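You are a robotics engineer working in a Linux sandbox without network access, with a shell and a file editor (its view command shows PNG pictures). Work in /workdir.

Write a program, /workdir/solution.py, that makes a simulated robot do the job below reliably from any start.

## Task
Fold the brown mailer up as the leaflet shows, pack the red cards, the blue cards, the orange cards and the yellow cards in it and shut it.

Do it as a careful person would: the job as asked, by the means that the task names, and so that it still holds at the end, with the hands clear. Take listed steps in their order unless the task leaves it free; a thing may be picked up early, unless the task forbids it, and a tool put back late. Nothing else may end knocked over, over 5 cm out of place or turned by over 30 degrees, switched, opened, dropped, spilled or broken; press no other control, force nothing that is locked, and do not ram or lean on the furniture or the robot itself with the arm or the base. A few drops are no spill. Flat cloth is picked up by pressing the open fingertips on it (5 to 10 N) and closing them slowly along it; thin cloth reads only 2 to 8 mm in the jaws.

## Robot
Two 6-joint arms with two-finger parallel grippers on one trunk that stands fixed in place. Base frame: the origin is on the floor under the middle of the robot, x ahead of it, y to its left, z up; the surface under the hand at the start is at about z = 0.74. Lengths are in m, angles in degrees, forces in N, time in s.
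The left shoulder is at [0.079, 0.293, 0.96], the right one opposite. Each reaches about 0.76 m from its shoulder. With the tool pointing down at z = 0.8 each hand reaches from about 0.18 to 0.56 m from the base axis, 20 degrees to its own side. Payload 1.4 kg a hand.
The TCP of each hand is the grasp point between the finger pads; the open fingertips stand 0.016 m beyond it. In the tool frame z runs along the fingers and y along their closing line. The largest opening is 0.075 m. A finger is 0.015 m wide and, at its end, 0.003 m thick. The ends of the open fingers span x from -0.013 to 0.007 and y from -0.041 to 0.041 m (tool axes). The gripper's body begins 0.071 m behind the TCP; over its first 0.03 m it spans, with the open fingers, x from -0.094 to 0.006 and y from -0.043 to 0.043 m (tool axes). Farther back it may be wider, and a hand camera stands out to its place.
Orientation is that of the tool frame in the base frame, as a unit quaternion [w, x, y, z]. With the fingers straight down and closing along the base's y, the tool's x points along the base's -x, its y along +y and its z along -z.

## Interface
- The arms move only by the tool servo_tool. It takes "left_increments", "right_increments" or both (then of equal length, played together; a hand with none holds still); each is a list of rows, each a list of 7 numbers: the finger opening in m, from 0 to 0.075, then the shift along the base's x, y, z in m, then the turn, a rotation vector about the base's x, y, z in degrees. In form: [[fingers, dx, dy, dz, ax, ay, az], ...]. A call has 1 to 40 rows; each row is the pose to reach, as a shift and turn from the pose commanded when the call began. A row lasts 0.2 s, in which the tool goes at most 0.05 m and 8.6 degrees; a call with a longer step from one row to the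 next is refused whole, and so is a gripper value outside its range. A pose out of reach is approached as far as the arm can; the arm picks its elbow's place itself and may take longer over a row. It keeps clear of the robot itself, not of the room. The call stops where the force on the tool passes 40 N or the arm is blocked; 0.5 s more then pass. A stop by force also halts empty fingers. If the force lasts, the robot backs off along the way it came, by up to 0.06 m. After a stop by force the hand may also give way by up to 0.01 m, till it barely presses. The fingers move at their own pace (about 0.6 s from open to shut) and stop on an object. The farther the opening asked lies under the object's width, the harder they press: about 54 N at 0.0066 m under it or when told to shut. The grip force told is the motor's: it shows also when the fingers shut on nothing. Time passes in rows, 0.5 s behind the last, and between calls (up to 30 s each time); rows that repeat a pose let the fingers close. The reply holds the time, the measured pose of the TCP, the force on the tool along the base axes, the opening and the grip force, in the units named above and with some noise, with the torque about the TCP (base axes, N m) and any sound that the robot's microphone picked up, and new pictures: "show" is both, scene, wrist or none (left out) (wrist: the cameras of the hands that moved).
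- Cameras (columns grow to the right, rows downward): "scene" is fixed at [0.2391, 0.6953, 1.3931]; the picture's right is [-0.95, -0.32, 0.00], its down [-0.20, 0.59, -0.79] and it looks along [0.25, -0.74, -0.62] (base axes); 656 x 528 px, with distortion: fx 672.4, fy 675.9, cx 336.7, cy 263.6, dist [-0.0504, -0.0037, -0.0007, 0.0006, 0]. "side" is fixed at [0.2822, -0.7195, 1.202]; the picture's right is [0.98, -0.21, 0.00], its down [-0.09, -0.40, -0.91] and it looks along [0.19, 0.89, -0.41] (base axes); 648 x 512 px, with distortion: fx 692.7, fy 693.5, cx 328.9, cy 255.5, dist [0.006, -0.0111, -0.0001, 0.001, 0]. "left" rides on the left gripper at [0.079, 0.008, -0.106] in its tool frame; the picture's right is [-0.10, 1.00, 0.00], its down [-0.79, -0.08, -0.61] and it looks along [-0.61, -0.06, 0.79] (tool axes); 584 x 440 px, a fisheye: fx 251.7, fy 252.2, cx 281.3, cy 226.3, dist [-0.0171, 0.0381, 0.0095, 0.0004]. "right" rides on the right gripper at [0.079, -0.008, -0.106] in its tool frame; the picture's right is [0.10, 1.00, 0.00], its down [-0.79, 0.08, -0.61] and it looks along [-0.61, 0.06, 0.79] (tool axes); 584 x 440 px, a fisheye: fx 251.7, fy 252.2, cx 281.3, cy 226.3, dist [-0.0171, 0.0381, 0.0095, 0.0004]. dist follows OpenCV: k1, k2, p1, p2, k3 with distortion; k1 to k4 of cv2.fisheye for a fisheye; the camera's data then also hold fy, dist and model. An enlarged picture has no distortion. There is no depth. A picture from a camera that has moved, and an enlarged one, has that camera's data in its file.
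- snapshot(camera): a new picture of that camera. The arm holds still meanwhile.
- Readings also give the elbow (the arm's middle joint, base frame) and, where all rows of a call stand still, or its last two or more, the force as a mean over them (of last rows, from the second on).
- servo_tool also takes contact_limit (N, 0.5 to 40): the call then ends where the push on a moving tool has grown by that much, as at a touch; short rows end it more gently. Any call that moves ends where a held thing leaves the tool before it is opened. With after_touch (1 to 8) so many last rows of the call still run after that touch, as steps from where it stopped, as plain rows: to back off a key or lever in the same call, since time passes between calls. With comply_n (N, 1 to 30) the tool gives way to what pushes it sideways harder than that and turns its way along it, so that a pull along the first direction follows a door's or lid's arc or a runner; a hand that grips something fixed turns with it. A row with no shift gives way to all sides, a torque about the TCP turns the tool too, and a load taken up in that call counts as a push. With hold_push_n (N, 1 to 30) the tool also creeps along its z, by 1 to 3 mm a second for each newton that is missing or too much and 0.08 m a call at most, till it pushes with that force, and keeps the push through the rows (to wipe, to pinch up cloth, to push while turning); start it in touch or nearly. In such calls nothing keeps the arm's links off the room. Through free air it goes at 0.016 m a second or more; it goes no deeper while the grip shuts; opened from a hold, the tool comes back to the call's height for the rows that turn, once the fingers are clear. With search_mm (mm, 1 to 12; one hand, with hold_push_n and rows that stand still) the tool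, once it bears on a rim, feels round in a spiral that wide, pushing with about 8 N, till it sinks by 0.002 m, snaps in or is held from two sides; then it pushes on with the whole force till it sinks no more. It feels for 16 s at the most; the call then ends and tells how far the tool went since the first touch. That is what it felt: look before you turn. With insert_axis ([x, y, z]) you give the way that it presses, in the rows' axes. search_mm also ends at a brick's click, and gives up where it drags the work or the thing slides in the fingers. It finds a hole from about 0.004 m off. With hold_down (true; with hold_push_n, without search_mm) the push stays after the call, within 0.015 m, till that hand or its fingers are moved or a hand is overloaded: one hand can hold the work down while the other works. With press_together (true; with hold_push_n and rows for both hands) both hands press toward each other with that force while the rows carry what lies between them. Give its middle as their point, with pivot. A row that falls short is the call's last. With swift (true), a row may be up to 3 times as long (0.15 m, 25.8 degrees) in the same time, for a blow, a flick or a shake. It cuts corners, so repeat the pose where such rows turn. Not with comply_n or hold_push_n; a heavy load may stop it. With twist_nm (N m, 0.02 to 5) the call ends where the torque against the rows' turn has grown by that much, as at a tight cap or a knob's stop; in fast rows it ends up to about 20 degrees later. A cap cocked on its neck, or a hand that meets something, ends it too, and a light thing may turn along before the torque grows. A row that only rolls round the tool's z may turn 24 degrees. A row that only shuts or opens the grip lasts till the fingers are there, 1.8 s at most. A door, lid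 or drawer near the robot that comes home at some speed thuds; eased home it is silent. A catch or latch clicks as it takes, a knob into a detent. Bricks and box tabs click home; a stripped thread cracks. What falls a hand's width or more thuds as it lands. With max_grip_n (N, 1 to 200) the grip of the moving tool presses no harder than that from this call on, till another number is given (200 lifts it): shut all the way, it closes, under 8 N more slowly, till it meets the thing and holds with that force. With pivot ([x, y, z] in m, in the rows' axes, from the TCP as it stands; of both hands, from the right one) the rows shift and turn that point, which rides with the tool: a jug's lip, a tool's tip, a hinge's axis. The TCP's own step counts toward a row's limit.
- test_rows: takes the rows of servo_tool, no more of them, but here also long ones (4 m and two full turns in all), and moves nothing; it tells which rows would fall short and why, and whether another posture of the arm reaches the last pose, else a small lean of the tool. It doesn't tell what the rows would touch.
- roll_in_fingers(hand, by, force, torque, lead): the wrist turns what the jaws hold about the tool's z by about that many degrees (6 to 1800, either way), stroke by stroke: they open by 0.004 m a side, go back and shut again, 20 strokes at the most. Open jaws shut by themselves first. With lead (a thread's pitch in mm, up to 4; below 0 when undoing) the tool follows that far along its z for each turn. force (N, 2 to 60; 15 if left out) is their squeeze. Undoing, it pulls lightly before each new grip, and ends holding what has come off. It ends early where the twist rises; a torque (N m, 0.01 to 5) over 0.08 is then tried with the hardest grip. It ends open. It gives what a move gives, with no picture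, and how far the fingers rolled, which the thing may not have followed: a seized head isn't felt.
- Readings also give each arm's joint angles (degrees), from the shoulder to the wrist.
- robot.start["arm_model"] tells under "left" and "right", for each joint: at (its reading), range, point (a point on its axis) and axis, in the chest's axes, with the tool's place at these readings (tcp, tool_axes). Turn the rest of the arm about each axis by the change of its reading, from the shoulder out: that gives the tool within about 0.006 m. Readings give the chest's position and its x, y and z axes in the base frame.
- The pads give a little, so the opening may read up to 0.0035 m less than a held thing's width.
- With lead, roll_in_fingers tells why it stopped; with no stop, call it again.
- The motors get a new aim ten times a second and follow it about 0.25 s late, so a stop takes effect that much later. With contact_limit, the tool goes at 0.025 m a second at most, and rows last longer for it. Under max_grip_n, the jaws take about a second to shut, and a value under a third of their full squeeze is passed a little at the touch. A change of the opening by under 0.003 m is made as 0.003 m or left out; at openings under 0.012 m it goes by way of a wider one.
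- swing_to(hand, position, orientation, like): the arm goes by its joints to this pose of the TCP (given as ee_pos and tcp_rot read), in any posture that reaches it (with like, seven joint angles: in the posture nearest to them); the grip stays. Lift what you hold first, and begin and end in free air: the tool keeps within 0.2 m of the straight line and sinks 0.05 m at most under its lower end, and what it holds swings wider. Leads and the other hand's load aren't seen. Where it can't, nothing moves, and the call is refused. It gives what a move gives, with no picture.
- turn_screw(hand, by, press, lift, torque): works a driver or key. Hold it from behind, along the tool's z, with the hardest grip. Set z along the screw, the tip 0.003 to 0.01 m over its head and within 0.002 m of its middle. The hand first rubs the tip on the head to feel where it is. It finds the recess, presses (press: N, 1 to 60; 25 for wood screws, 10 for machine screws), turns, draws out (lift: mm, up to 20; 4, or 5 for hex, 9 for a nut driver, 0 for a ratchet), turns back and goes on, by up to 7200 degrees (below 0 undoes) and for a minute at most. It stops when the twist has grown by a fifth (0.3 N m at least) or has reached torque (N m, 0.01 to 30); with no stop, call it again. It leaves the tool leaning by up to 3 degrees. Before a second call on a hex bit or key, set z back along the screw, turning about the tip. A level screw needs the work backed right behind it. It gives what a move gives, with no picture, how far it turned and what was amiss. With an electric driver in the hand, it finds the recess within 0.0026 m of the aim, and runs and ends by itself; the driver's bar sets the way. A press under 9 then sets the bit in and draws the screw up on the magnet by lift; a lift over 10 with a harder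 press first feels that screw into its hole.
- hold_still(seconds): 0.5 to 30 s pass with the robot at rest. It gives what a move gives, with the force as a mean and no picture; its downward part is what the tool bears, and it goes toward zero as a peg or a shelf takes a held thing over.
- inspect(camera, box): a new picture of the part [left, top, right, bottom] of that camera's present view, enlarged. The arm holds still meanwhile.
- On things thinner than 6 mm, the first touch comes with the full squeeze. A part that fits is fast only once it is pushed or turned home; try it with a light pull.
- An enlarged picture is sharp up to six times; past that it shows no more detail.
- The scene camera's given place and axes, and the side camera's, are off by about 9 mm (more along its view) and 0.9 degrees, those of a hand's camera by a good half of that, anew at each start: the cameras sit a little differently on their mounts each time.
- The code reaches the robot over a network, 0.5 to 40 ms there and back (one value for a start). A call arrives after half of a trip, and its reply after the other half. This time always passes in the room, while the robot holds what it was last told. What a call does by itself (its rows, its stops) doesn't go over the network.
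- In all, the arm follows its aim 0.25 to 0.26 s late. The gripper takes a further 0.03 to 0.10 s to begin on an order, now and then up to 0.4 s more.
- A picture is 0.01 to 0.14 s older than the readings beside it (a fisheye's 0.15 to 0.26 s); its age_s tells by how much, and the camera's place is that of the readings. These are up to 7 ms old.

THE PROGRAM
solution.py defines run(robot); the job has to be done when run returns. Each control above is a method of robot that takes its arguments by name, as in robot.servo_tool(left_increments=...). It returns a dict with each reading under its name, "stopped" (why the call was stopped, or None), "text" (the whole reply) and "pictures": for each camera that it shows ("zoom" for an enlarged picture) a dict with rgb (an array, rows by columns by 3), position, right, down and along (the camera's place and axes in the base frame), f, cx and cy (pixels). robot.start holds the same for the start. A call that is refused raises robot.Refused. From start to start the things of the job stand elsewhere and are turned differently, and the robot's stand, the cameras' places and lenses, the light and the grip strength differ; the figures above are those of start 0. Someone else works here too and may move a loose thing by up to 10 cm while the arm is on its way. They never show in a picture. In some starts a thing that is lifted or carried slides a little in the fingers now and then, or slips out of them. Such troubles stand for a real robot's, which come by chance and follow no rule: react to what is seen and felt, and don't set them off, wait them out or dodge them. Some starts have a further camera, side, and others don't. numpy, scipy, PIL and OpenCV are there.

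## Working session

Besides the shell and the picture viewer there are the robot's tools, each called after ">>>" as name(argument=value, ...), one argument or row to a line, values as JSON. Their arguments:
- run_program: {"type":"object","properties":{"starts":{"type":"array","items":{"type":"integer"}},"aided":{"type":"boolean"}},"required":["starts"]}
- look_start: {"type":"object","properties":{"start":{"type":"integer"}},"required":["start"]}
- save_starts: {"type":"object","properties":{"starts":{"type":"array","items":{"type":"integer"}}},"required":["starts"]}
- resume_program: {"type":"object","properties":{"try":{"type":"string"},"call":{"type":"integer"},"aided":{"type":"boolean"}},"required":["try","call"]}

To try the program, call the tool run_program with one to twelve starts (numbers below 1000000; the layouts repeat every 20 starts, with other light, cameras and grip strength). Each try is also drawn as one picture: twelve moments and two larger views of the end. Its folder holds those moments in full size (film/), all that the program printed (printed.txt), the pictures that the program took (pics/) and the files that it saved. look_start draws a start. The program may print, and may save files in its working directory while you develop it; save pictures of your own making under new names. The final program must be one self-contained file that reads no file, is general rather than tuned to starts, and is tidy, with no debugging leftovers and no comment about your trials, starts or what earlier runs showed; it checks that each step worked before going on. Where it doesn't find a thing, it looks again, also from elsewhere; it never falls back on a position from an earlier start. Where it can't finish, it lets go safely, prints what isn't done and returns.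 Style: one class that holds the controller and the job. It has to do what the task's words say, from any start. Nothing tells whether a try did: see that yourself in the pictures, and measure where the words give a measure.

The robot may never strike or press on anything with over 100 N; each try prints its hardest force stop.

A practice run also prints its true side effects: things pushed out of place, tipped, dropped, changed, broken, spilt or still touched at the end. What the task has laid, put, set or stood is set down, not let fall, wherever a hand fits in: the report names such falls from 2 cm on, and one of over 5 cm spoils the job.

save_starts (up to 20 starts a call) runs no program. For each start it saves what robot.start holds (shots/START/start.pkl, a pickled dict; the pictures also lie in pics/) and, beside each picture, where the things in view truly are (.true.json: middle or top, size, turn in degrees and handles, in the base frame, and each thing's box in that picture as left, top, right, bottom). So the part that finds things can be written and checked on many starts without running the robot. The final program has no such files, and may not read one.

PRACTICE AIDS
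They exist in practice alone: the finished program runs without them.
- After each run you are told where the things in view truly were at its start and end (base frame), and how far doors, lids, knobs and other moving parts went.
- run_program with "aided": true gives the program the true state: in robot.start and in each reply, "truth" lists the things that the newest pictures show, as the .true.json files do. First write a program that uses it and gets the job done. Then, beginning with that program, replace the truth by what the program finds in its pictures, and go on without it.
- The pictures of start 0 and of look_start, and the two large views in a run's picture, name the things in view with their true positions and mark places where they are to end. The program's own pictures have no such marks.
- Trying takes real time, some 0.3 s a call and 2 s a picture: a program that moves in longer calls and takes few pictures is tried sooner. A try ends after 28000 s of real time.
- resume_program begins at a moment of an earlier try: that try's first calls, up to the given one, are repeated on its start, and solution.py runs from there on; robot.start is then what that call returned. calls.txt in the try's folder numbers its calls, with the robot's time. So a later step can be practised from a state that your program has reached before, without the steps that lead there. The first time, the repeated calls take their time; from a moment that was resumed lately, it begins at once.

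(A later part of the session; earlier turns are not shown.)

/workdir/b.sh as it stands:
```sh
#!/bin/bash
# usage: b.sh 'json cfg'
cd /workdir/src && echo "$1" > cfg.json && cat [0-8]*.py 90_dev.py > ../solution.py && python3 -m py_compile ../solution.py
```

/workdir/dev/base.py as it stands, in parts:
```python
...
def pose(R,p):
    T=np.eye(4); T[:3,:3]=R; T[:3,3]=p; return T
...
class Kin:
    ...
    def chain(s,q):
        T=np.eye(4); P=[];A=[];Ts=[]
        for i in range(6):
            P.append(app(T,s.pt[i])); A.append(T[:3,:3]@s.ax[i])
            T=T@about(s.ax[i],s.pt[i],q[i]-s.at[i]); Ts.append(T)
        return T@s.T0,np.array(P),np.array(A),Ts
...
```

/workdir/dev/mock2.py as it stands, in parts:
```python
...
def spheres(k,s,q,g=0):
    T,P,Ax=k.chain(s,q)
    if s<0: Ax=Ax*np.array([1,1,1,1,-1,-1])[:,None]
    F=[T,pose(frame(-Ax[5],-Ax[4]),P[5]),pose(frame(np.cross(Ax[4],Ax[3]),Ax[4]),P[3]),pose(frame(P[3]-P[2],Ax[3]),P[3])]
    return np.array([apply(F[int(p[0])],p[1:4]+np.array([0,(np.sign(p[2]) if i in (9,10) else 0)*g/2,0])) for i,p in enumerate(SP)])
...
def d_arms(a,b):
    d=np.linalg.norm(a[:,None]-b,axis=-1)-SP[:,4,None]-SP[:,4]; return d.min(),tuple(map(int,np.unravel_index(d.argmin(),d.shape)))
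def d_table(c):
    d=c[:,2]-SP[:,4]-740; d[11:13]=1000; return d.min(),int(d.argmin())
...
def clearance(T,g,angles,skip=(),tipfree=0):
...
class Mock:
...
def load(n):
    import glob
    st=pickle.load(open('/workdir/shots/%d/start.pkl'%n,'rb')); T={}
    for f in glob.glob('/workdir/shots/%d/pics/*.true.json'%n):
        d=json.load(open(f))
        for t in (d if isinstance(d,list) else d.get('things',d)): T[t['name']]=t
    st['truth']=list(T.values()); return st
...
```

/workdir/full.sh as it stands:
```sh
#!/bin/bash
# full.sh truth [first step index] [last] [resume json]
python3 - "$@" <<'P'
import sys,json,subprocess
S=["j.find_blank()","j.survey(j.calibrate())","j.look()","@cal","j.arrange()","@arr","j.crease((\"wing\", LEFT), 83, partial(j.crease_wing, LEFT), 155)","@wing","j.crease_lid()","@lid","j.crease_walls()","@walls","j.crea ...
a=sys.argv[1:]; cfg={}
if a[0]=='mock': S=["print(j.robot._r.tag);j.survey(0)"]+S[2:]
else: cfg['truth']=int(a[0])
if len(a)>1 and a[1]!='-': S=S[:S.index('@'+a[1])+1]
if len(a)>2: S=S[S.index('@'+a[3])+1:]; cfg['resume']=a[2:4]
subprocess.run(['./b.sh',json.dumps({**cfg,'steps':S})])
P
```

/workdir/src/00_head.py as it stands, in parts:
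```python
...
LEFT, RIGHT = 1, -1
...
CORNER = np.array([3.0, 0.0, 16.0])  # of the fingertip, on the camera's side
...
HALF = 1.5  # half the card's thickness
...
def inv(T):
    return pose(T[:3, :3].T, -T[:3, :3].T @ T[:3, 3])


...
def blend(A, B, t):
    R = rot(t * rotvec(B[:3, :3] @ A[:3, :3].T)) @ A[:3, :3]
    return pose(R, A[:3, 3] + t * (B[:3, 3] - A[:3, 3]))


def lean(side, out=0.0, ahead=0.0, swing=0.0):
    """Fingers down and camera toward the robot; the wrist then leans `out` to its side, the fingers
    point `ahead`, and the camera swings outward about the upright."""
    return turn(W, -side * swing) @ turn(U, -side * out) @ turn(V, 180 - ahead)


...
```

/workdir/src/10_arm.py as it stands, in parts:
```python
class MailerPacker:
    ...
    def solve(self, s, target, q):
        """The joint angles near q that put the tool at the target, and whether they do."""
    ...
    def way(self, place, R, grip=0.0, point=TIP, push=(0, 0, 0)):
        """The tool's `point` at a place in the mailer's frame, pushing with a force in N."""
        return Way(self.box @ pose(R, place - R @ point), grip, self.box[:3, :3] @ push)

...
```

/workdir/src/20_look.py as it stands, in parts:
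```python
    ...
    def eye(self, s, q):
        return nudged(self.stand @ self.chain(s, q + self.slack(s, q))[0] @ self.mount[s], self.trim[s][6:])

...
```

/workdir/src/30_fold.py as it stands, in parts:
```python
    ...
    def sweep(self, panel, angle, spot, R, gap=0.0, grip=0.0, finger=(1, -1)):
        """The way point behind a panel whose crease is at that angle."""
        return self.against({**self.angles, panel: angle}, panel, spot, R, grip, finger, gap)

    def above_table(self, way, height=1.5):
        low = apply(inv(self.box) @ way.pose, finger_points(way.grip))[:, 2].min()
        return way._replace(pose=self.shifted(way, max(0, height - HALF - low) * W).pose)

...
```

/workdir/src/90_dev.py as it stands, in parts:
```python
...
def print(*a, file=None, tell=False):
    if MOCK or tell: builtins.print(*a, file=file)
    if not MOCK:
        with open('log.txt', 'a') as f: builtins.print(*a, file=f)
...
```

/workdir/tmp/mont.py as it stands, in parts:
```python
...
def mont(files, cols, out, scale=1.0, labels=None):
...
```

```bash
cd /workdir && ls runs/089_start0 | grep -v "^z\|^log_" ; ls runs/089_start0 | wc -l; du -sh runs; cut -c1-300 runs/089_start0/log.txt
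```

```text
calls.txt
ck_arr.pkl
ck_cal.pkl
ck_ears.pkl
ck_end.pkl
ck_lid.pkl
ck_packed.pkl
ck_side1.pkl
ck_side2.pkl
ck_walls.pkl
ck_wing.pkl
film.png
log.txt
printed.txt
solution.py
284
2.0G	runs
calibration [12, 11] 6.0
calibration [12, 11] 6.1
gauge [0.  1.3 0. ] 0.5 near [275.  -12.6]
#58 look 0.80 at [286. -13.] 23 err [-0.4  0.4] -0.2 
== checkpoint cal call 58
drag yellow [603.9 -81.6] [ 582.5 -209.8] (0, 25, 0)
#67 look 0.81 at [286. -13.] 23 err [-0.4  0.4] -0.2 
shift blue [ 504.5 -168.4] [ 512. -208.] 0.0
pick blue -1 22 [-1.1 -0.6]
opening 44.7
opening 44.7
#90 look 0.81 at [286. -13.] 23 err [-0.3  0.3] -0.2 
#100 look 0.82 at [278. -17.] 5 err [-0.3  0.6] -0.3 
#110 look 0.83 at [275. -13.] 1 err [-0.1  0.7] -0.3 
== checkpoint arr call 110
pinch 60.7 46.4 20.8
#126 look 0.85 at [277. -11.] 1 err [-0.3  0.5] -0.3 wL 10
  B wL 16/0.7(4,6) 16/1.8(4,5) 19=13/2.7(4,4) 23/3.7(4,5) 30/4.7(4,6) 42=35/5.4(5,5) 90/3.4(6,2) 104/3.0(5,5) 116=119/2.5(5,4) 127/2.3(2,-3) 134/3.0(1,-3) 139=142/3.8(1,-3) 145/3.0(1,-3) 151/2.2(1,-4) 156=162/2.5(1,-5)
#154 t189 pressed:  off [ 0.2 -0.5] 0.3 tilt 0
#164 look 0.79 at [277. -12.] 1 err [-0.5  0.1] -0.1 wL 102
== checkpoint wing call 164
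#170 t243 lifted: wL 89 off [ 0.9 -2. ] 0.5 tilt 2
#177 t252 held: flap 8 wL 91 off [ 2.  -0.5] 1.3 tilt 0
  B flap 20/1.0(6,-4) 23/2.4(5,-4) 25=8/4.0(4,-4) 27/6.0(3,-4) 30/7.7(3,-3) 36=15/9.4(3,-3) 48/10.3(3,1) 62/10.6(3,0) 79=69/10.3(1,-1) 123/7.4(-6,9)
#194 t261 pressed: flap 131 off [-1.1 -3.1] 2.9 tilt 0
#204 look 0.74 at [275. -15.] 4 err [-0.4  0.2] -0.1 flap 75
#214 look 0.73 at [275. -13.] 0 err [-0.7  0.3] -0.2 
pinch 60.3 47.1 22.4
#230 look 0.74 at [276. -13.] 1 err [-0.4  0.4] -0.2 wR 11
  B wR 18/0.5(3,-5) 19/1.5(3,-4) 21=14/2.4(3,-4) 26/3.3(4,-4) 32/4.3(4,-4) 41=34/4.9(5,-4) 87/2.6(7,0) 95/2.8(7,-2) 106=105/2.1(6,-3) 115/2.0(6,-2) 123/2.2(6,-2) 132=134/1.9(5,-0) 136/2.4(5,-0) 140/2.0(5,0) 143=148/1.4(5,0) 146/1.2(5,1) 147/1.6(5,1) 150=156/1.4(5,1) 152/1.4(5,1)
#263 t366 pressed: wR 158 off [ 0.3 -0.3] 0.2 tilt 0
#273 look 0.68 at [276. -13.] 1 err [-0.5  0.5] -0.1 wR 92
== checkpoint lid call 273
wing grip 2.2
#280 t423 z: back 138 beL -7 beR -7 lid -125 off [-0.7  0. ] 0.9 tilt 0
#294 look 0.71 at [381. -14.] 0 err [0.1 0.5] -0.2 back 74 lid -70 beL -1(-2) beR -1(-3)
#304 look 0.71 at [403. -11.] 0 err [-0.3  0.5] -0.4 
pinch 63.6 54.3 29.6
#320 look 0.71 at [402. -11.] 0 err [-1.   0.6] -0.2 front 11
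  B front 17/0.4(-3,0) 19/1.1(-3,0) 22=17/1.8(-3,0) 24/2.6(-3,0) 26/3.6(-3,0) 29=23/4.6(-3,0) 30/5.9(-3,0) 34/7.4(-4,0) 80=61/6.0(3,6) 94/4.8(-1,5) 103/5.7(-1,5) 115=114/5.5(-2,4) 125/5.4(-1,4) 132/6.0(-1,4) 136=136/8.2(0,4) 138/10.8(0,4) 140/13.0(0,3) 142=143/15.4(0,3)
#352 t533 pressed:  off [ 2.1 -0.7] 0.8 tilt 0
#362 look 0.63 at [404. -12.] 1 err [-0.9  0.3] -0.1 front 88 feR -6(+1) feL -6(+6)
pinch 64.9 51.0 32.5
#378 look 0.63 at [404. -12.] 1 err [-0.7 -0.1] -0.1 feL -6(+6) iL 14(-1)
pinch 65.1 20.5 12.9
#394 look 0.65 at [404. -14.] 1 err [-0.5 -0.2] -0.1 feL -6(+6) iR 1(+0)
pinch 65.6 57.0 35.4
#410 look 0.66 at [404. -16.] 1 err [-0.2  0.2] -0.2 feL -6(+6) iR 12(-0)
== checkpoint walls call 410
  B feL 9/0.8(-0,-1) 20/1.2(-0,-2) 31=26/2.2(-1,-2) 52/1.6(-5,-2) 69/1.5(-3,-0) 84=79/1.6(-3,1) 102/0.7(-1,-1) 115/1.2(-0,-4) 132=126/0.7(1,-5) 141/0.6(1,-4) 148/0.6(0,-3)
#431 t667 pressed: feL 141 front 84 off [ 0.2 -0.1] 0.2 tilt 0
#441 look 0.64 at [404. -16.] 1 err [-0.5  0.3] -0.2 lid -71 front 83 feL 84(+1)
  B feL 98/0.4(-1,1) 112/0.3(-1,-1) 126=121/0.6(-1,-2) 139/0.5(-2,-0) 146/0.6(-1,-0) 153=148/0.5(-1,-0) 158/0.7(-1,-1)
#457 t725 pressed: feL 153 off [ 0.5 -0.2] 0.2 tilt 0
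#467 look 0.67 at [404. -15.] 1 err [-0.9  0.4] -0.3 lid -72 front 77 feL 92(+2)
  B beL 4/0.4(3,-0) 14/0.5(1,-1) 25=26/0.6(1,-1) 35/0.7(1,-1) 47/0.6(0,-1) 56=56/0.7(1,-1) 67/0.9(2,-2) 80/0.8(2,-1) 94=92/1.0(4,-0) 108/1.2(5,-1) 125/0.0(6,-1) 132=127/1.9(1,0) 145/0.6(10,-1) 151/1.2(3,-1)
#492 t789 pressed: back 63 beL 143 off [ 0.8 -0.4] 0.3 tilt 0
#502 look 0.66 at [404. -16.] 1 err [-0.8  0.1] -0.1 back 64 lid -72 beL 86(+3)
  B feR 4/0.8(-1,-1) 18/1.3(-2,-0) 33=18/1.7(-1,-1) 50/1.1(-1,0) 61/1.7(-0,1) 79=70/1.6(-3,-1) 94/1.8(-2,1) 110/2.0(-3,2) 131=132/1.3(-2,5) 144/1.0(-1,4) 153/0.7(0,3)
#523 t850 pressed: feR 151 front 79 off [ 0.7 -0.1] 0.1 tilt 0
#533 look 0.64 at [404. -16.] 1 err [-0.7  0.2] -0.2 lid -72 front 78 feR 90(+1)
  B beR 7/0.2(1,-1) 17/0.3(0,-1) 27=26/0.6(-1,-1) 38/0.8(-1,-1) 48/1.3(-1,-2) 61=60/1.7(-1,-2) 75/2.4(1,-3) 93/1.6(2,-3) 106=104/1.6(5,0) 119/2.1(4,1) 134/0.6(7,3) 140=136/1.2(0,3) 147/1.4(3,4) 155/1.3(4,4)
#558 t914 pressed: beR 150 off [ 0.6 -0.2] 0.2 tilt 0
#568 look 0.64 at [405. -16.] 1 err [-0.  -0.4] -0.1 back 62 lid -71 beR 90(+2)
== checkpoint ears call 568
ear grip 2.2
  B oR 7/1.7(-3,-1) 18/2.2(-4,-0) 30=19,12,30/2.3(-3,3) 44/1.9(0,1) 56/1.6(0,2) 65=61,6,21/1.2(0,3) 71/0.3(2,4) 74/0.6(1,4) 78=75,5,19/0.4(2,4) 81/0.7(1,5) 86/0.0(2,3)
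[ 29.8 -94.6  78.3] [-0.7 -0.   1.2] [17.2 94.8 23.1] 2.2 []
#594 t986 risen: oR 83 off [-2.1  4.2] -1.3 tilt 0
[ 29.6 -74.2  58.7] [-0.  -1.6 -9.8] [17.2 94.8 22.9] 2.2 []
#597 t988 over: feR 97 iR 32 oR 90 tR 65 off [-2.1  4.3] -1.3 tilt 0
[ 29.5 -74.7  58.3] [ 0.1 -1.3 -9.8] [-16.7 -62.2  78.2] 43.1 []
#600 t994 above: back 83 tR 68 off [-1.6  4.3] -1.6 tilt 0
[ 30.8 -76.   55.7] [ 0.  -0.9 -0.7] [-14.  -66.3  12.4] 28.4 []
#604 t998 down: feR 89 iR 98 tR 62 off [-3.5 -0.3] -0.0 tilt 0
NOTE 605 ['stopped in row 4 (left hand): the held thing left the tool; the commanded pose is now the measured one']
[ 31.2 -77.2  55.4] [-0.2 -0.5 -2.9] [-14.4 -87.1   8.7] 8.4 []
#609 t1002 press 3: iR 117 off [-2.7 -2. ] -0.4 tilt 0
[ 31.  -77.2  51.8] [ -0.5  -1.2 -15.9] [-14.3 -87.1   8.6] 8.4 []
#612 t1004 press 16:  off [-2.7 -2. ] -0.4 tilt 0
[ 30.4 -77.4  50. ] [ -0.5  -1.3 -19.9] [-15.  -83.9   8.5] 12.5 []
#615 t1006 press 20: iR 109 tR 68 off [-2.6 -1.9] -0.6 tilt 0
[ 28.2 -77.6  46.7] [ -0.5  -1.6 -25.7] [-15.5 -85.    8. ] 12.1 []
#618 t1007 press 26: iR 102 tR 77 off [-2.7 -2.1] -0.4 tilt 1
NOTE 619 ['heard: click, click']
[ 26.2 -78.5  40.1] [ -1.   -2.4 -29.5] [-15.5 -85.1   8. ] 12.1 ['click', 'click']
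#621 t1008 press 31: back 86 front 87 iR 85 tR 95 off [-2.7 -2.2] -0.4 tilt 1
#630 look 0.54 at [404. -17.] -1 err [-0.1  0. ] -0.1 lid -74 beL 85(+4) iR 85(+5) tR 95(-5)
== checkpoint side1 call 630
  B oL 10/0.5(1,3) 20/1.4(1,4) 32=22,10,33/1.6(3,3) 46/1.1(4,2) 59/1.1(7,4) 68=63,7,28/1.1(5,4) 74/1.5(4,4) 80/1.4(4,5) 87=81,7,27/1.0(2,4)
[29.2 93.3 86.1] [-0.2 -1.  -0.8] [-18.6 -34.1   2.8] 0.0 []
#651 t1042 risen:  off [0.1 0. ] 0.1 tilt 0
[29.6 77.1 48.9] [-0.3  1.5 -7.6] [-18.5 -34.1   2.8] 0.0 []
#654 t1045 over: iL 44 oL 85 tL 81 off [ 0.1 -0.1] 0.1 tilt 0
[29.7 77.8 49.2] [-0.2  1.  -7.9] [-16.5  62.8  76.3] 42.0 []
#657 t1052 above: lid -71 wL 90 off [0.1 0.3] 0.1 tilt 1
[33.9 79.6 53.7] [-0.3 -0.3 -0.6] [-19.7  67.6   9.4] 27.5 []
#660 t1056 down: iL 67 oL 89 tL 95 off [3.2 0.8] 1.5 tilt 0
NOTE 661 ['stopped in row 4 (right hand): the held thing left the tool; the commanded pose is now the measured one']
[33.4 79.3 54.1] [-0.3 -0.2 -2.8] [-16.9  87.4   9.2] 8.4 []
#665 t1060 press 3: iL 103 tL 78 off [3.  2.2] 0.6 tilt 0
[33.  80.1 50.1] [ -0.5   0.1 -15.9] [-16.8  87.4   9.1] 8.4 []
#668 t1062 press 16:  off [3.  2.2] 0.6 tilt 0
NOTE 669 ['heard: click, click']
[32.6 80.9 46.6] [ -0.6   0.2 -19.4] [-16.5  85.3   9.6] 12.3 ['click', 'click']
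#671 t1063 press 20: iL 85 tL 95 off [3.  2.3] 0.6 tilt 0
#680 look 0.40 at [411. -14.] 2 err [-0.4 -0.1] -0.6 lid -73 iL 86(+4) iR 86(+4)
== checkpoint side2 call 680
pick red 1 22 [0.8 1. ]
opening 44.7
opening 44.7
inside ('red', [35.0, 35.0], 1)
#703 look 0.41 at [411. -13.] 2 err [0.1 0.8] -0.2 iL 86(+4) iR 86(+4)
pick blue -1 22 [ 1.  -0.5]
opening 44.7
opening 44.7
inside ('red', [35.0, 34.0], 1) ('blue', [33.0, -40.0], 0)
#729 look 0.41 at [411. -13.] 2 err [0.3 0.5] -0.3 iL 86(+4) iR 86(+4)
pick orange 1 22 [-0.6  0.4]
opening 44.7
opening 44.7
inside ('red', [35.0, 34.0], 1) ('blue', [33.0, -39.0], -1) ('orange', [-27.0, 37.0], -1)
#755 look 0.41 at [411. -13.] 2 err [-1.2  0.3] -0.3 iL 86(+4) iR 86(+4)
drag yellow [ 585.2 -204.7] [ 430.3 -208.4] (0, 25, 0)
#764 look 0.40 at [412. -13.] 2 err [0.4 1.1] -0.2 iL 86(+4) iR 86(+4)
pick yellow -1 22 [2.9 0.4]
opening 44.9
opening 44.9
inside ('red', [34.0, 34.0], 2) ('blue', [32.0, -40.0], -1) ('orange', [-29.0, 36.0], 0) ('yellow', [-26.0, -41.0], 0)
#790 look 0.42 at [412. -12.] 2 err [0.2 1.4] -0.3 iL 86(+4) iR 86(+4)
== checkpoint packed call 790
  B lid -62/0.1(-2,-1) -52/0.6(-5,-2) -40=-43/0.7(-7,-2) -29/1.1(-9,-3) -16/1.1(-11,-4) -2=-2/0.9(-4,-2) 9/0.6(-2,-1) 17/0.4(-2,-1) 22=22/0.3(-1,-0) 22/1.8(-0,-1) 23/3.2(-0,-1) 23=22/4.7(-0,-1) 24/6.4(0,-2)
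#816 t1258 raised:  off [-1.9 -1.2] 0.1 tilt 0
#824 look 0.26 at [393. -13.] -22 err [-0.  -0.6] -0.3 lid 4 iR 86(+4)
#832 look 0.36 at [393. -14.] -22 err [ 0.7 -0.8] -0.5 lid 3(+2)
  B lid 10/0.5(0,-2) 23/0.7(-1,-3) 36=34/1.5(-1,-4) 51/2.5(1,-5) 67/0.9(2,-10) 71=70/1.5(-2,1) 76/1.8(-1,-1)
#845 t1289 pressed: lid 74 off [-0.7  0.6] 0.4 tilt 0
#852 look 0.39 at [393. -13.] -22 err [0.4 0.2] -0.2 flap 75 lid 28(+2)
[-23.5  -1.4 102.9] [-26.3   5.3 106.9] [ 3.3 -0.2 -3.1] []
#856 t1336 bent in: flap 116 lid 57 off [-0.6 -0.5] -0.1 tilt 0
[-22.5  -2.1  81.4] [-34.6   5.3  82.4] [ 3.9 -0.1 -3.8] []
#859 t1338 entered: flap 128 lid 69 off [-0.6 -0.5] -0.1 tilt 0
[-46.5  -4.3  80.6] [-48.1   5.3  88.4] [-1.6 -0.2 -1.3] []
#862 t1340 let go: flap 77 lid 73 off [-0.5 -0.5] -0.0 tilt 0
[-49.7  -6.   68.4] [-52.    5.3  67.2] [-0.6  2.4 -8.9] []
#865 t1342 press 5: flap 61 lid 86 off [-0.5 -0.5] -0.0 tilt 0
[-49.   -6.8  66.5] [-52.    5.3  67.2] [ -0.7   2.1 -12.5] []
#868 t1343 press 9: flap 55 off [-0.5 -0.5] -0.0 tilt 0
[-48.3  -8.   65.2] [-52.    5.3  67.2] [ -0.9   1.8 -17.5] []
#871 t1345 press 14: flap 50 off [-0.5 -0.5] -0.0 tilt 0
#875 t1381 shut: flap 62 lid 41 off [-0.3 -0.3] 0.2 tilt 0
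#878 t1412 later:  off [-0.3 -0.3] 0.2 tilt 0
#886 look 0.37 at [392. -13.] -21 err [-0.9 -0.1] 0.5 lid 43 iR 86(+4)
== checkpoint end call 886
END call 886 t 1417
```

```bash
cd /workdir && ls -l --time-style=full-iso runs/089_start0/{ck_*.pkl,solution.py} | awk '{print $7,$9}' | sort; cat tmp/pk.py; ls runs/089_start0/z8[4-8]* | tr '\n' ' '; python3 tmp/pk.py 089_start0 4 0.6 855 858 861 864 856 859 862 865
```

```text
16:20:27.488043667 runs/089_start0/solution.py
16:21:51.222217328 runs/089_start0/ck_cal.pkl
16:22:50.927547873 runs/089_start0/ck_arr.pkl
16:24:08.898608102 runs/089_start0/ck_wing.pkl
16:26:45.873123459 runs/089_start0/ck_lid.pkl
16:30:46.111651301 runs/089_start0/ck_walls.pkl
16:36:07.586375877 runs/089_start0/ck_ears.pkl
16:37:50.566540584 runs/089_start0/ck_side1.pkl
16:39:04.725319407 runs/089_start0/ck_side2.pkl
16:41:08.729446211 runs/089_start0/ck_packed.pkl
16:45:35.146204877 runs/089_start0/ck_end.pkl
"""pk.py run cols scale call... : montage of the zooms taken at these call numbers"""
import sys,glob; sys.path.insert(0,'/workdir/tmp'); from mont import mont
run=glob.glob('/workdir/runs/%s*'%sys.argv[1])[0]
C=list(map(int,sys.argv[4:])); mont([run+'/z%d.jpg'%c for c in C],int(sys.argv[2]),'/workdir/tmp/m1.png',float(sys.argv[3]),C)
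runs/089_start0/z841.jpg runs/089_start0/z844.jpg runs/089_start0/z845.jpg runs/089_start0/z851.jpg runs/089_start0/z852.jpg runs/089_start0/z855.jpg runs/089_start0/z856.jpg runs/089_start0/z858.jpg runs/089_start0/z859.jpg runs/089_start0/z861.jpg runs/089_start0/z862.jpg runs/089_start0/z864.jpg runs/089_start0/z865.jpg runs/089_start0/z867.jpg runs/089_start0/z868.jpg runs/089_start0/z870.jpg runs/089_start0/z871.jpg runs/089_start0/z874.jpg runs/089_start0/z875.jpg runs/089_start0/z877.jpg runs/089_start0/z878.jpg runs/089_start0/z885.jpg runs/089_start0/z886.jpg 
```

View /workdir/tmp/m1.png

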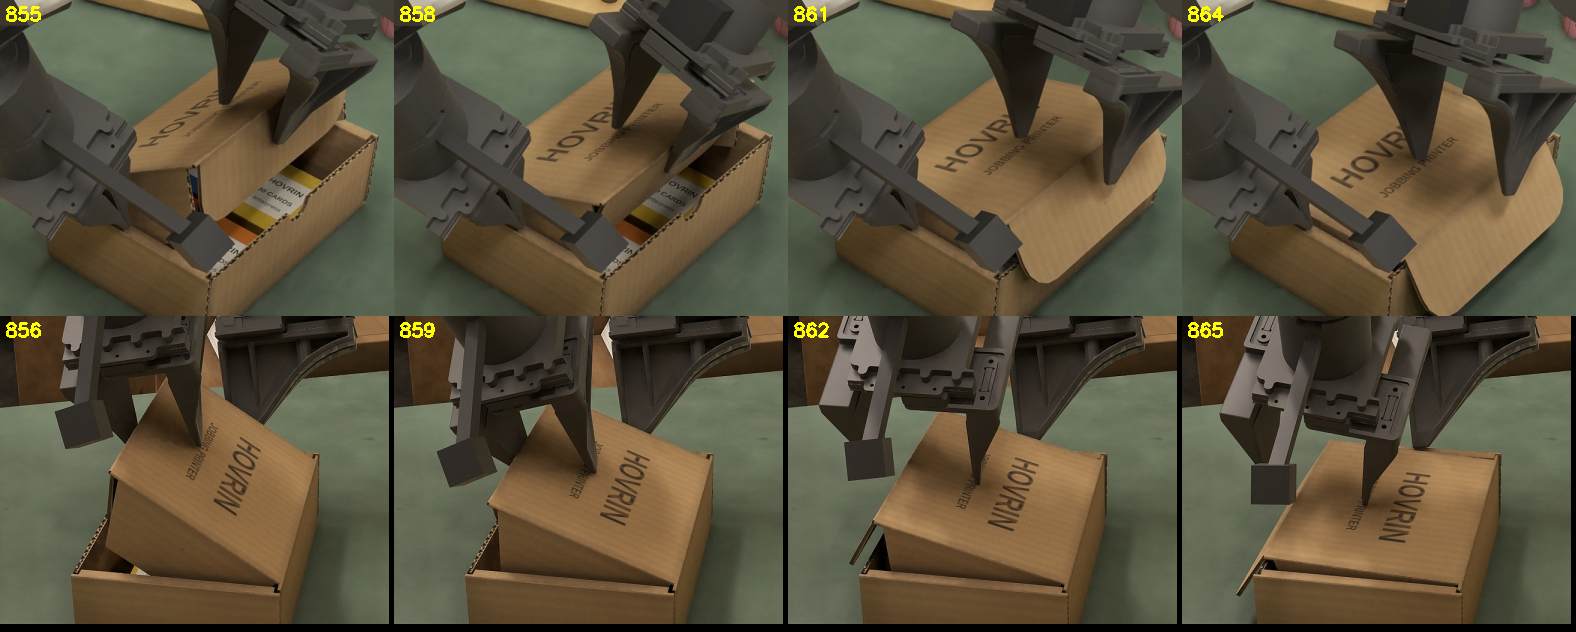

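```bash
cd /workdir && for n in 1 3; do echo "--- $n"; sed -n '/checkpoint arr/,$p' runs/089_start$n/log.txt | cut -c1-330; done; echo --- 2;  grep -A4 "checkpoint wing" runs/089_start2/log.txt | cut -c1-330; grep gauge runs/089_start*/log.txt
```

```text
--- 1
== checkpoint arr call 141
pinch 58.1 45.6 19.9
#157 look 0.80 at [280.  -6.] -1 err [ 0.6 -0.5] -0.4 wL 7
  B wL 14/0.7(1,5) 16/1.5(1,5) 19=12/2.3(1,5) 23/3.2(2,5) 27/4.1(2,5) 38=31/5.0(3,6) 82/3.4(4,2) 97/3.4(4,5) 110=112/3.2(4,5) 123/2.9(3,3) 133/2.4(3,2) 138=142/2.9(3,2) 143/2.8(3,2) 146/3.1(2,1) 149=153/4.0(2,0) 156/3.2(-1,-1)
#186 t223 pressed: wL 163 off [-0.6  0.5] 0.4 tilt 0
#196 look 0.73 at [280.  -6.] -1 err [ 0.4 -0.5] -0.4 wL 96
== checkpoint wing call 196
#202 t276 lifted: wL 90 off [-1.4  2.7] 0.4 tilt 2
#209 t286 held:  off [-0.7  5.6] 1.7 tilt 0
  B flap 29/0.0(3,-0) 40/0.1(-1,-1) 52=0/0.2(3,-0) 64/0.1(2,-0) 75/0.1(2,0) 86=0/0.1(0,-0) 94/0.1(0,-0) 100/0.2(-1,0) 106=0/0.1(-0,-0)
#225 t294 pressed:  off [-0.7  5.6] 1.7 tilt 0
#235 look 0.74 at [280.  -1.] 1 err [ 0.7 -1.1] -0.5 flap -0
#241 t348 lifted:  off [-0.7  2.8] 0.2 tilt 2
#248 t358 held:  off [0.3 6.5] 1.6 tilt 0
  B flap 29/0.0(4,-0) 41/0.1(0,-0) 53=0/0.1(2,1) 65/0.1(3,-1) 75/0.0(3,-1) 86=0/0.1(2,-0) 96/0.1(1,0) 103/0.0(1,0) 106=0/0.2(1,0) 112/0.2(1,-0) 116/0.2(1,0)
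#266 t369 pressed:  off [0.3 6.5] 1.6 tilt 0
#276 look 0.72 at [282.   4.] 2 err [ 1.1 -0.8] -0.5 flap 1
#286 look 0.70 at [273. -14.] -0 err [ 0.1 -0.7] -0.3 
#292 t435 lifted: wL 89 off [-0.9  2.5] 0.2 tilt 2
#299 t445 held:  off [0.1 5.8] 1.6 tilt 0
  B flap 27/0.0(4,-1) 38/0.3(-0,0) 54=0/0.0(1,2) 66/0.2(2,0) 79/0.0(-0,1) 88=0/0.3(3,-0) 100/0.2(0,0) 108/0.2(0,-0) 113=0/0.3(0,1) 119/0.3(0,1) 126/0.3(0,1)
#317 t456 pressed:  off [0.1 5.8] 1.5 tilt 0
#327 look 0.60 at [273.  -9.] 1 err [-0.9 -0.8] -0.5 flap 0
#333 t510 lifted:  off [0.4 2.7] 0.2 tilt 2
#340 t519 held:  off [1.3 5.8] 1.8 tilt 0
  B flap 28/0.0(2,-1) 40/0.0(-1,-1) 52=0/0.0(1,1) 66/0.0(1,0) 78/0.0(2,1) 89=0/0.0(1,-1) 100/0.2(1,1) 111/0.1(-0,-1) 117=0/0.2(1,0) 123/0.2(-0,-1) 129/0.2(0,0)
#358 t531 pressed:  off [1.4 5.8] 1.8 tilt 0
#368 look 0.67 at [275.  -4.] 2 err [ 0.4 -1.1] -0.5 flap 0
SETBACK 368 j.crease_lid() a crease does not stay folded
END call 368 t 573
--- 3
== checkpoint arr call 110
pinch 58.8 27.9 8.4
#126 look 0.84 at [278. -46.] -1 err [-0.7 -0.4] -0.2 wL 9
  B wL 14/0.8(2,5) 17/1.6(2,5) 21=16/2.5(2,5) 26/3.5(2,5) 29/4.6(3,6) 41=34/5.5(4,6) 95/3.4(6,2) 109/3.2(5,7) 121=123/2.7(5,6) 130/3.3(4,4) 137/3.0(4,4) 140=143/3.5(4,3) 143/3.1(4,3) 146/2.8(4,3) 149=152/3.0(4,2) 151/3.0(4,2) 153/3.3(4,2)
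#156 t187 pressed: wL 156 off [0.3 0.2] 0.1 tilt 0
#166 look 0.77 at [279. -46.] -1 err [-0.6  0.1] -0.2 wL 95
== checkpoint wing call 166
#172 t240 lifted: wL 89 off [0.5 2.4] 0.2 tilt 2
#179 t249 held: flap 9 off [0.4 3.1] 0.8 tilt 0
  B flap 26/0.0(-0,-3) 31/0.7(-2,-4) 35=10/1.9(-4,-4) 37/3.6(-6,-4) 40/5.5(-7,-4) 44=11/7.2(-8,-4) 52/8.7(-14,-4) 105/3.9(-19,15)
#193 t257 pressed: flap 1 off [-3.5  1.9] 2.7 tilt 0
#203 look 0.76 at [275. -44.] 1 err [-0.2  0.1] -0.2 flap 1
#209 t311 lifted:  off [0.1 1.4] 0.6 tilt 2
#216 t320 held: flap 9 off [-0.9  2.5] 1.0 tilt 0
  B flap 25/0.0(-1,-3) 31/0.6(-2,-4) 33=10/1.9(-4,-5) 36/3.4(-5,-4) 39/5.1(-6,-4) 43=12/6.9(-8,-4) 50/8.3(-12,-4) 63/9.2(-19,-4) 147=1/0.9(-19,27)
#232 t328 pressed:  off [-4.8  3.5] 1.6 tilt 0
#242 look 0.78 at [270. -40.] 3 err [-0.2  0.1] 0.0 flap 1
#248 t383 lifted:  off [3.  1.8] 0.6 tilt 2
#255 t392 held: flap 8 off [1.3 3. ] 1.3 tilt 0
  B flap 25/0.0(-1,-3) 31/0.6(-3,-4) 35=9/1.8(-5,-4) 37/3.5(-6,-4) 40/5.3(-8,-5) 43=10/7.3(-9,-4) 51/8.7(-13,-4) 129/0.6(-16,30)
#269 t400 pressed: flap 0 off [-1.9  2.9] 2.7 tilt 0
#279 look 0.77 at [268. -38.] 5 err [ 0.1 -0.2] -0.2 flap 0
#289 look 0.77 at [277. -55.] -2 err [-0.3  0. ] -0.1 
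#295 t467 lifted: wL 89 off [1.2 3. ] 0.1 tilt 2
#302 t476 held: flap 9 off [0.3 3.7] 1.0 tilt 0
  B flap 24/0.1(0,-3) 29/0.9(-1,-4) 32=10/2.2(-3,-5) 35/3.8(-4,-5) 38/5.5(-6,-5) 42=11/7.3(-7,-4) 47/9.1(-11,-4) 69/8.6(-21,-1) 155=0/0.0(-18,22)
#318 t485 pressed:  off [-4.8  0.1] 3.6 tilt 0
#328 look 0.77 at [272. -55.] 2 err [ 0.2 -0.1] -0.2 flap -0
SETBACK 328 j.crease_lid() a crease does not stay folded
END call 328 t 528
--- 2
== checkpoint wing call 168
#174 t254 lifted: wL 89 off [0.3 0. ] 0.1 tilt 2
#181 t263 held:  off [1.8 1.8] 1.8 tilt 0
  B flap 24/0.3(5,-3) 36/0.3(0,-1) 48=0/0.3(1,-0) 60/0.2(0,-0) 72/0.1(0,-1) 83=0/0.2(-0,-0) 93/0.1(-0,-1) 96/0.2(-0,-2) 101=0/0.2(-0,-2) 105/0.2(-0,-1)
#198 t272 pressed:  off [1.8 1.8] 1.8 tilt 0
runs/089_start0/log.txt:gauge [0.  1.3 0. ] 0.5 near [275.  -12.6]
runs/089_start1/log.txt:gauge [-7.5 -1.5  0. ] 0.2 near [275. -10.]
runs/089_start2/log.txt:gauge [-5.5 -0.3  0. ] -0.3 near [275. -55.]
runs/089_start3/log.txt:gauge [-13.5   3.1   0. ] 0.7 near [275. -46.]
```

```bash
cd /workdir && ls runs/089_start1/z20* runs/089_start3/z1[789]* | tr '\n' ' '; python3 - <<'E'
import sys; sys.path.insert(0,'/workdir/tmp'); from mont import mont
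L=[('1',201),('1',202),('1',208),('1',209),('3',171),('3',172),('3',178),('3',179),('3',188),('3',193)]
import os
L=[l for l in L if os.path.exists('runs/089_start%s/z%d.jpg'%l)]
mont(['runs/089_start%s/z%d.jpg'%l for l in L],4,'tmp/m1.png',0.7,['%s:%d'%l for l in L])
E
```

```text
runs/089_start1/z201.jpg runs/089_start1/z202.jpg runs/089_start1/z208.jpg runs/089_start1/z209.jpg runs/089_start3/z171.jpg runs/089_start3/z172.jpg runs/089_start3/z178.jpg runs/089_start3/z179.jpg runs/089_start3/z184.jpg runs/089_start3/z188.jpg runs/089_start3/z192.jpg runs/089_start3/z193.jpg 
```

View /workdir/tmp/m1.png

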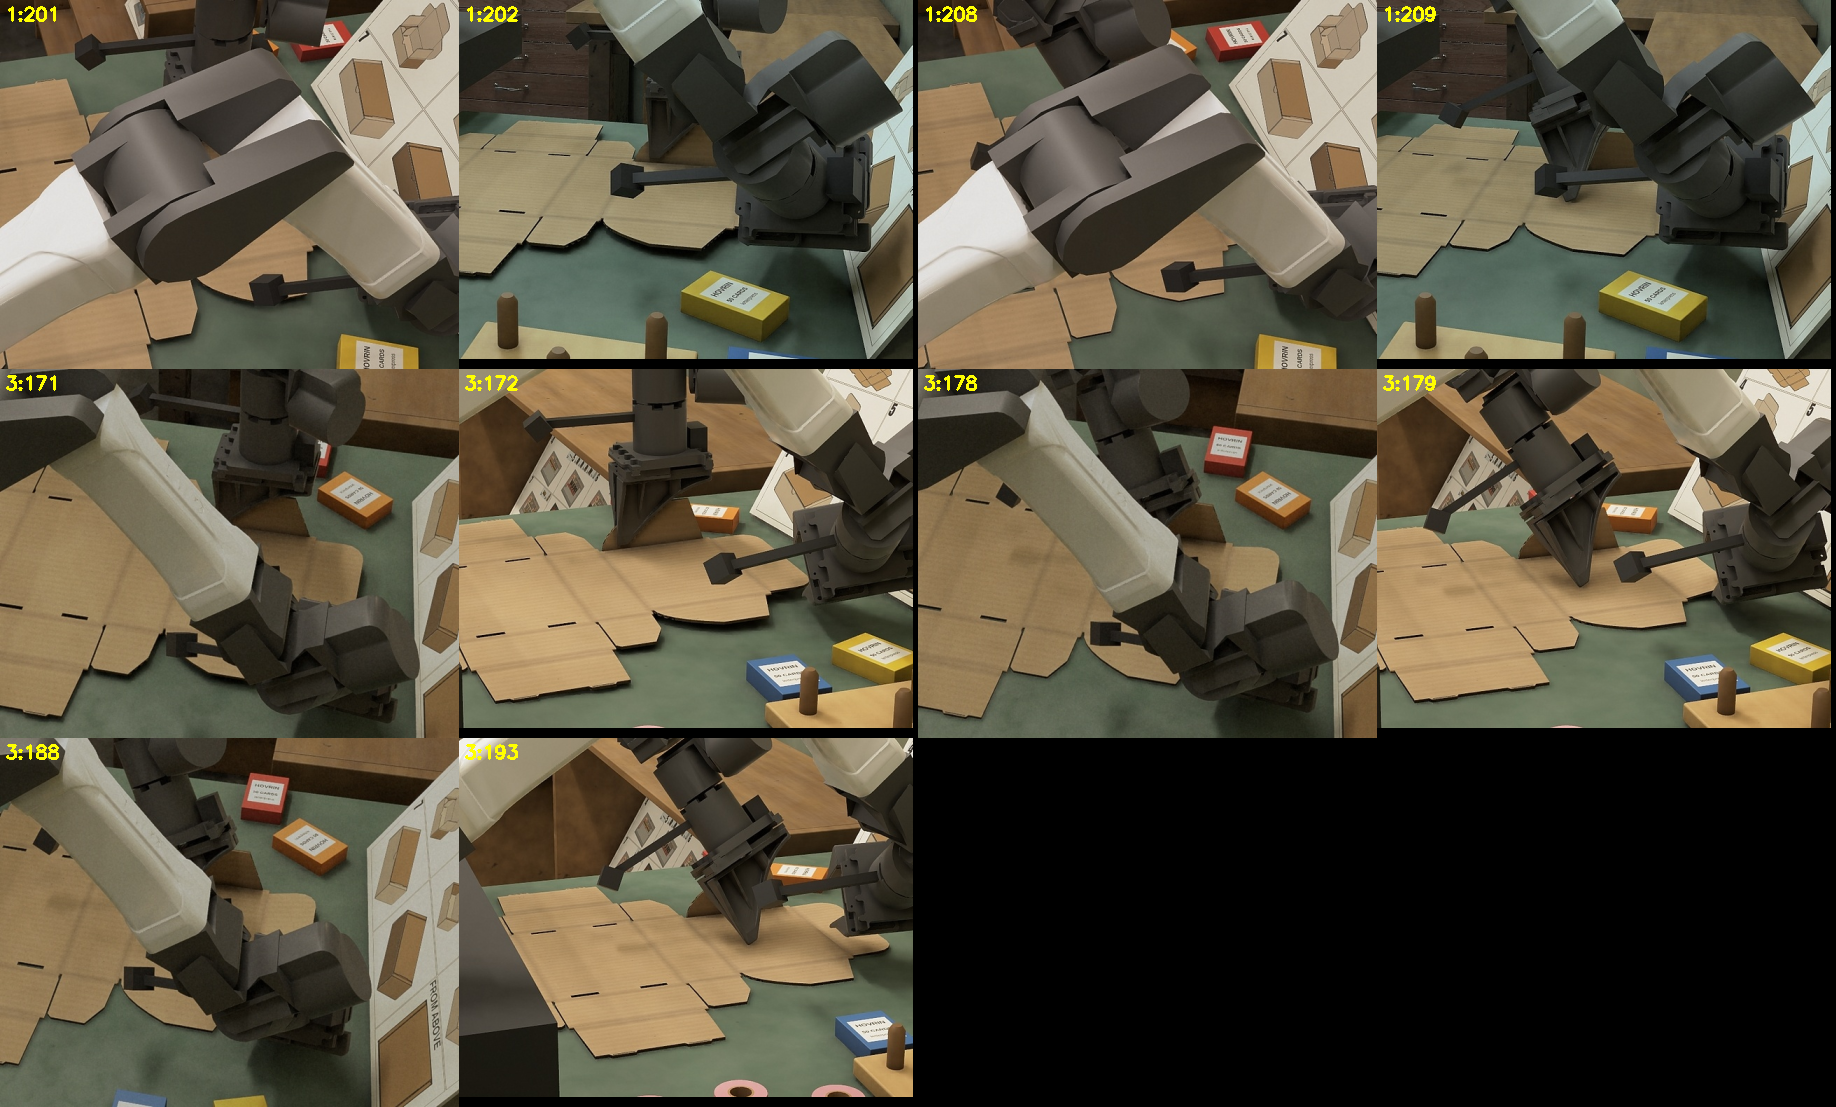

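```bash
cd /workdir && ./full.sh mock && cat > tmp/fl.py <<'E'
import sys; sys.argv=['x']; sys.path.insert(0,'/workdir/dev')
from mock2 import *
m=Mock(load(3),3); j=MailerPacker(m); self=j
def ik(s,T):
    q=m.q[s]; A=j.chain(s,q)[0]
    for t in np.linspace(0,1,8): q,ok=j.solve(s,blend(A,T,t),q)
    lim=j.arm[s]['range']; mg=np.degrees(np.minimum(q-lim[:,0],lim[:,1]-q)); mg[2]-=13
    return q,(mg.min() if ok else -99),mg.argmin()+1
s=RIGHT
for x,y in ((275,-55),(275,0),(320,70)):
  j.box=pose(np.eye(3),[x,y,741.5]); j.angles={('wing',1):95}
  for o1 in (56,62,68):
    def at(a, gap=0.0):
        spot = np.interp(a, [25, 90], [285, 280]), s * np.interp(a, [15, 50, 150], [63, 58, 52])
        R, grip = lean(s, np.interp(a, [60, 130], [o1, 45]), 18), np.interp(a, [100, 140], [40, 0])
        return self.above_table(self.sweep('flap', a, spot, R, gap, grip, (s,)))
    Q=[(a,at(a),*ik(s,at(a).pose)) for a in (15,50,90,110,125,140)]
    print(x,y,o1,' '.join('%d: m%.0f j%d t%.0f'%(a,mg,k,d_table(spheres(j,s,q,w.grip))[0]) for a,w,q,mg,k in Q))
    if o1==56:
      for u,v,out,ah in ((160,-15,28,28),(205,-15,28,28),(205,-5,28,28),(215,-5,28,35),(205,0,22,35),(205,10,20,30)):
        h=self.way([u,v,HALF],lean(-s,out,ah),0,CORNER); qh,mg,k=ik(-s,h.pose)
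        print('   hold',u,v,out,ah,'m%.0f'%mg,'arms',[round(d_arms(spheres(j,-s,qh),spheres(j,s,q,w.grip))[0]) for a,w,q,_,_ in Q],'card',[(round(c[0]),c[1] and c[1][0]) for c in (clearance(inv(j.box)@h.pose,0,{**j.angles,'flap':a}) for a in (0,140))])
E
python3 tmp/fl.py
```

```text
275 -55 56 15: m38 j5 t19 50: m39 j5 t32 90: m44 j5 t55 110: m47 j5 t61 125: m49 j5 t61 140: m50 j5 t57
   hold 160 -15 28 28 m60 arms [109, 101, 86, 79, 75, 67] card [(22, ('wing', 1)), (22, ('wing', 1))]
   hold 205 -15 28 28 m66 arms [79, 77, 61, 50, 46, 41] card [(18, ('wing', 1)), (-1, 'flap')]
   hold 205 -5 28 28 m67 arms [84, 82, 68, 58, 53, 50] card [(9, ('wing', 1)), (-1, 'flap')]
   hold 215 -5 28 35 m65 arms [77, 75, 64, 55, 51, 48] card [(9, ('wing', 1)), (-1, 'flap')]
   hold 205 0 22 35 m66 arms [87, 85, 71, 61, 57, 54] card [(14, ('wing', 1)), (-1, 'flap')]
   hold 205 10 20 30 m68 arms [93, 90, 75, 67, 64, 63] card [(9, ('wing', 1)), (-1, 'flap')]
275 -55 62 15: m33 j5 t12 50: m33 j5 t25 90: m40 j5 t51 110: m45 j5 t59 125: m49 j5 t60 140: m50 j5 t57
275 -55 68 15: m27 j5 t4 50: m28 j5 t18 90: m37 j5 t47 110: m43 j5 t57 125: m48 j5 t60 140: m50 j5 t57
275 0 56 15: m42 j5 t19 50: m43 j5 t32 90: m48 j5 t55 110: m51 j5 t61 125: m53 j5 t61 140: m53 j5 t57
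   hold 160 -15 28 28 m50 arms [109, 101, 86, 79, 75, 67] card [(22, ('wing', 1)), (22, ('wing', 1))]
   hold 205 -15 28 28 m61 arms [79, 77, 61, 50, 46, 41] card [(18, ('wing', 1)), (-1, 'flap')]
   hold 205 -5 28 28 m60 arms [84, 82, 68, 58, 53, 50] card [(9, ('wing', 1)), (-1, 'flap')]
   hold 215 -5 28 35 m55 arms [77, 75, 64, 55, 51, 48] card [(9, ('wing', 1)), (-1, 'flap')]
   hold 205 0 22 35 m56 arms [87, 85, 71, 61, 57, 54] card [(14, ('wing', 1)), (-1, 'flap')]
   hold 205 10 20 30 m60 arms [93, 90, 75, 67, 64, 63] card [(9, ('wing', 1)), (-1, 'flap')]
275 0 62 15: m37 j5 t12 50: m38 j5 t25 90: m44 j5 t51 110: m49 j5 t59 125: m52 j5 t60 140: m53 j5 t57
275 0 68 15: m32 j5 t4 50: m33 j5 t18 90: m41 j5 t47 110: m47 j5 t57 125: m52 j5 t60 140: m53 j5 t57
320 70 56 15: m39 j3 t19 50: m40 j3 t32 90: m50 j3 t55 110: m55 j5 t61 125: m57 j5 t61 140: m57 j5 t57
   hold 160 -15 28 28 m52 arms [109, 101, 86, 79, 75, 67] card [(22, ('wing', 1)), (22, ('wing', 1))]
   hold 205 -15 28 28 m65 arms [79, 77, 61, 50, 46, 41] card [(18, ('wing', 1)), (-1, 'flap')]
   hold 205 -5 28 28 m64 arms [84, 82, 68, 58, 53, 50] card [(9, ('wing', 1)), (-1, 'flap')]
   hold 215 -5 28 35 m59 arms [77, 75, 64, 55, 51, 48] card [(9, ('wing', 1)), (-1, 'flap')]
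   hold 205 0 22 35 m58 arms [87, 85, 71, 61, 57, 54] card [(14, ('wing', 1)), (-1, 'flap')]
   hold 205 10 20 30 m63 arms [93, 90, 75, 67, 64, 63] card [(9, ('wing', 1)), (-1, 'flap')]
320 70 62 15: m42 j5 t12 50: m42 j5 t25 90: m49 j5 t51 110: m53 j5 t59 125: m56 j5 t60 140: m57 j5 t57
320 70 68 15: m37 j5 t4 50: m38 j5 t18 90: m46 j5 t47 110: m52 j5 t57 125: m56 j5 t60 140: m57 j5 t57
```

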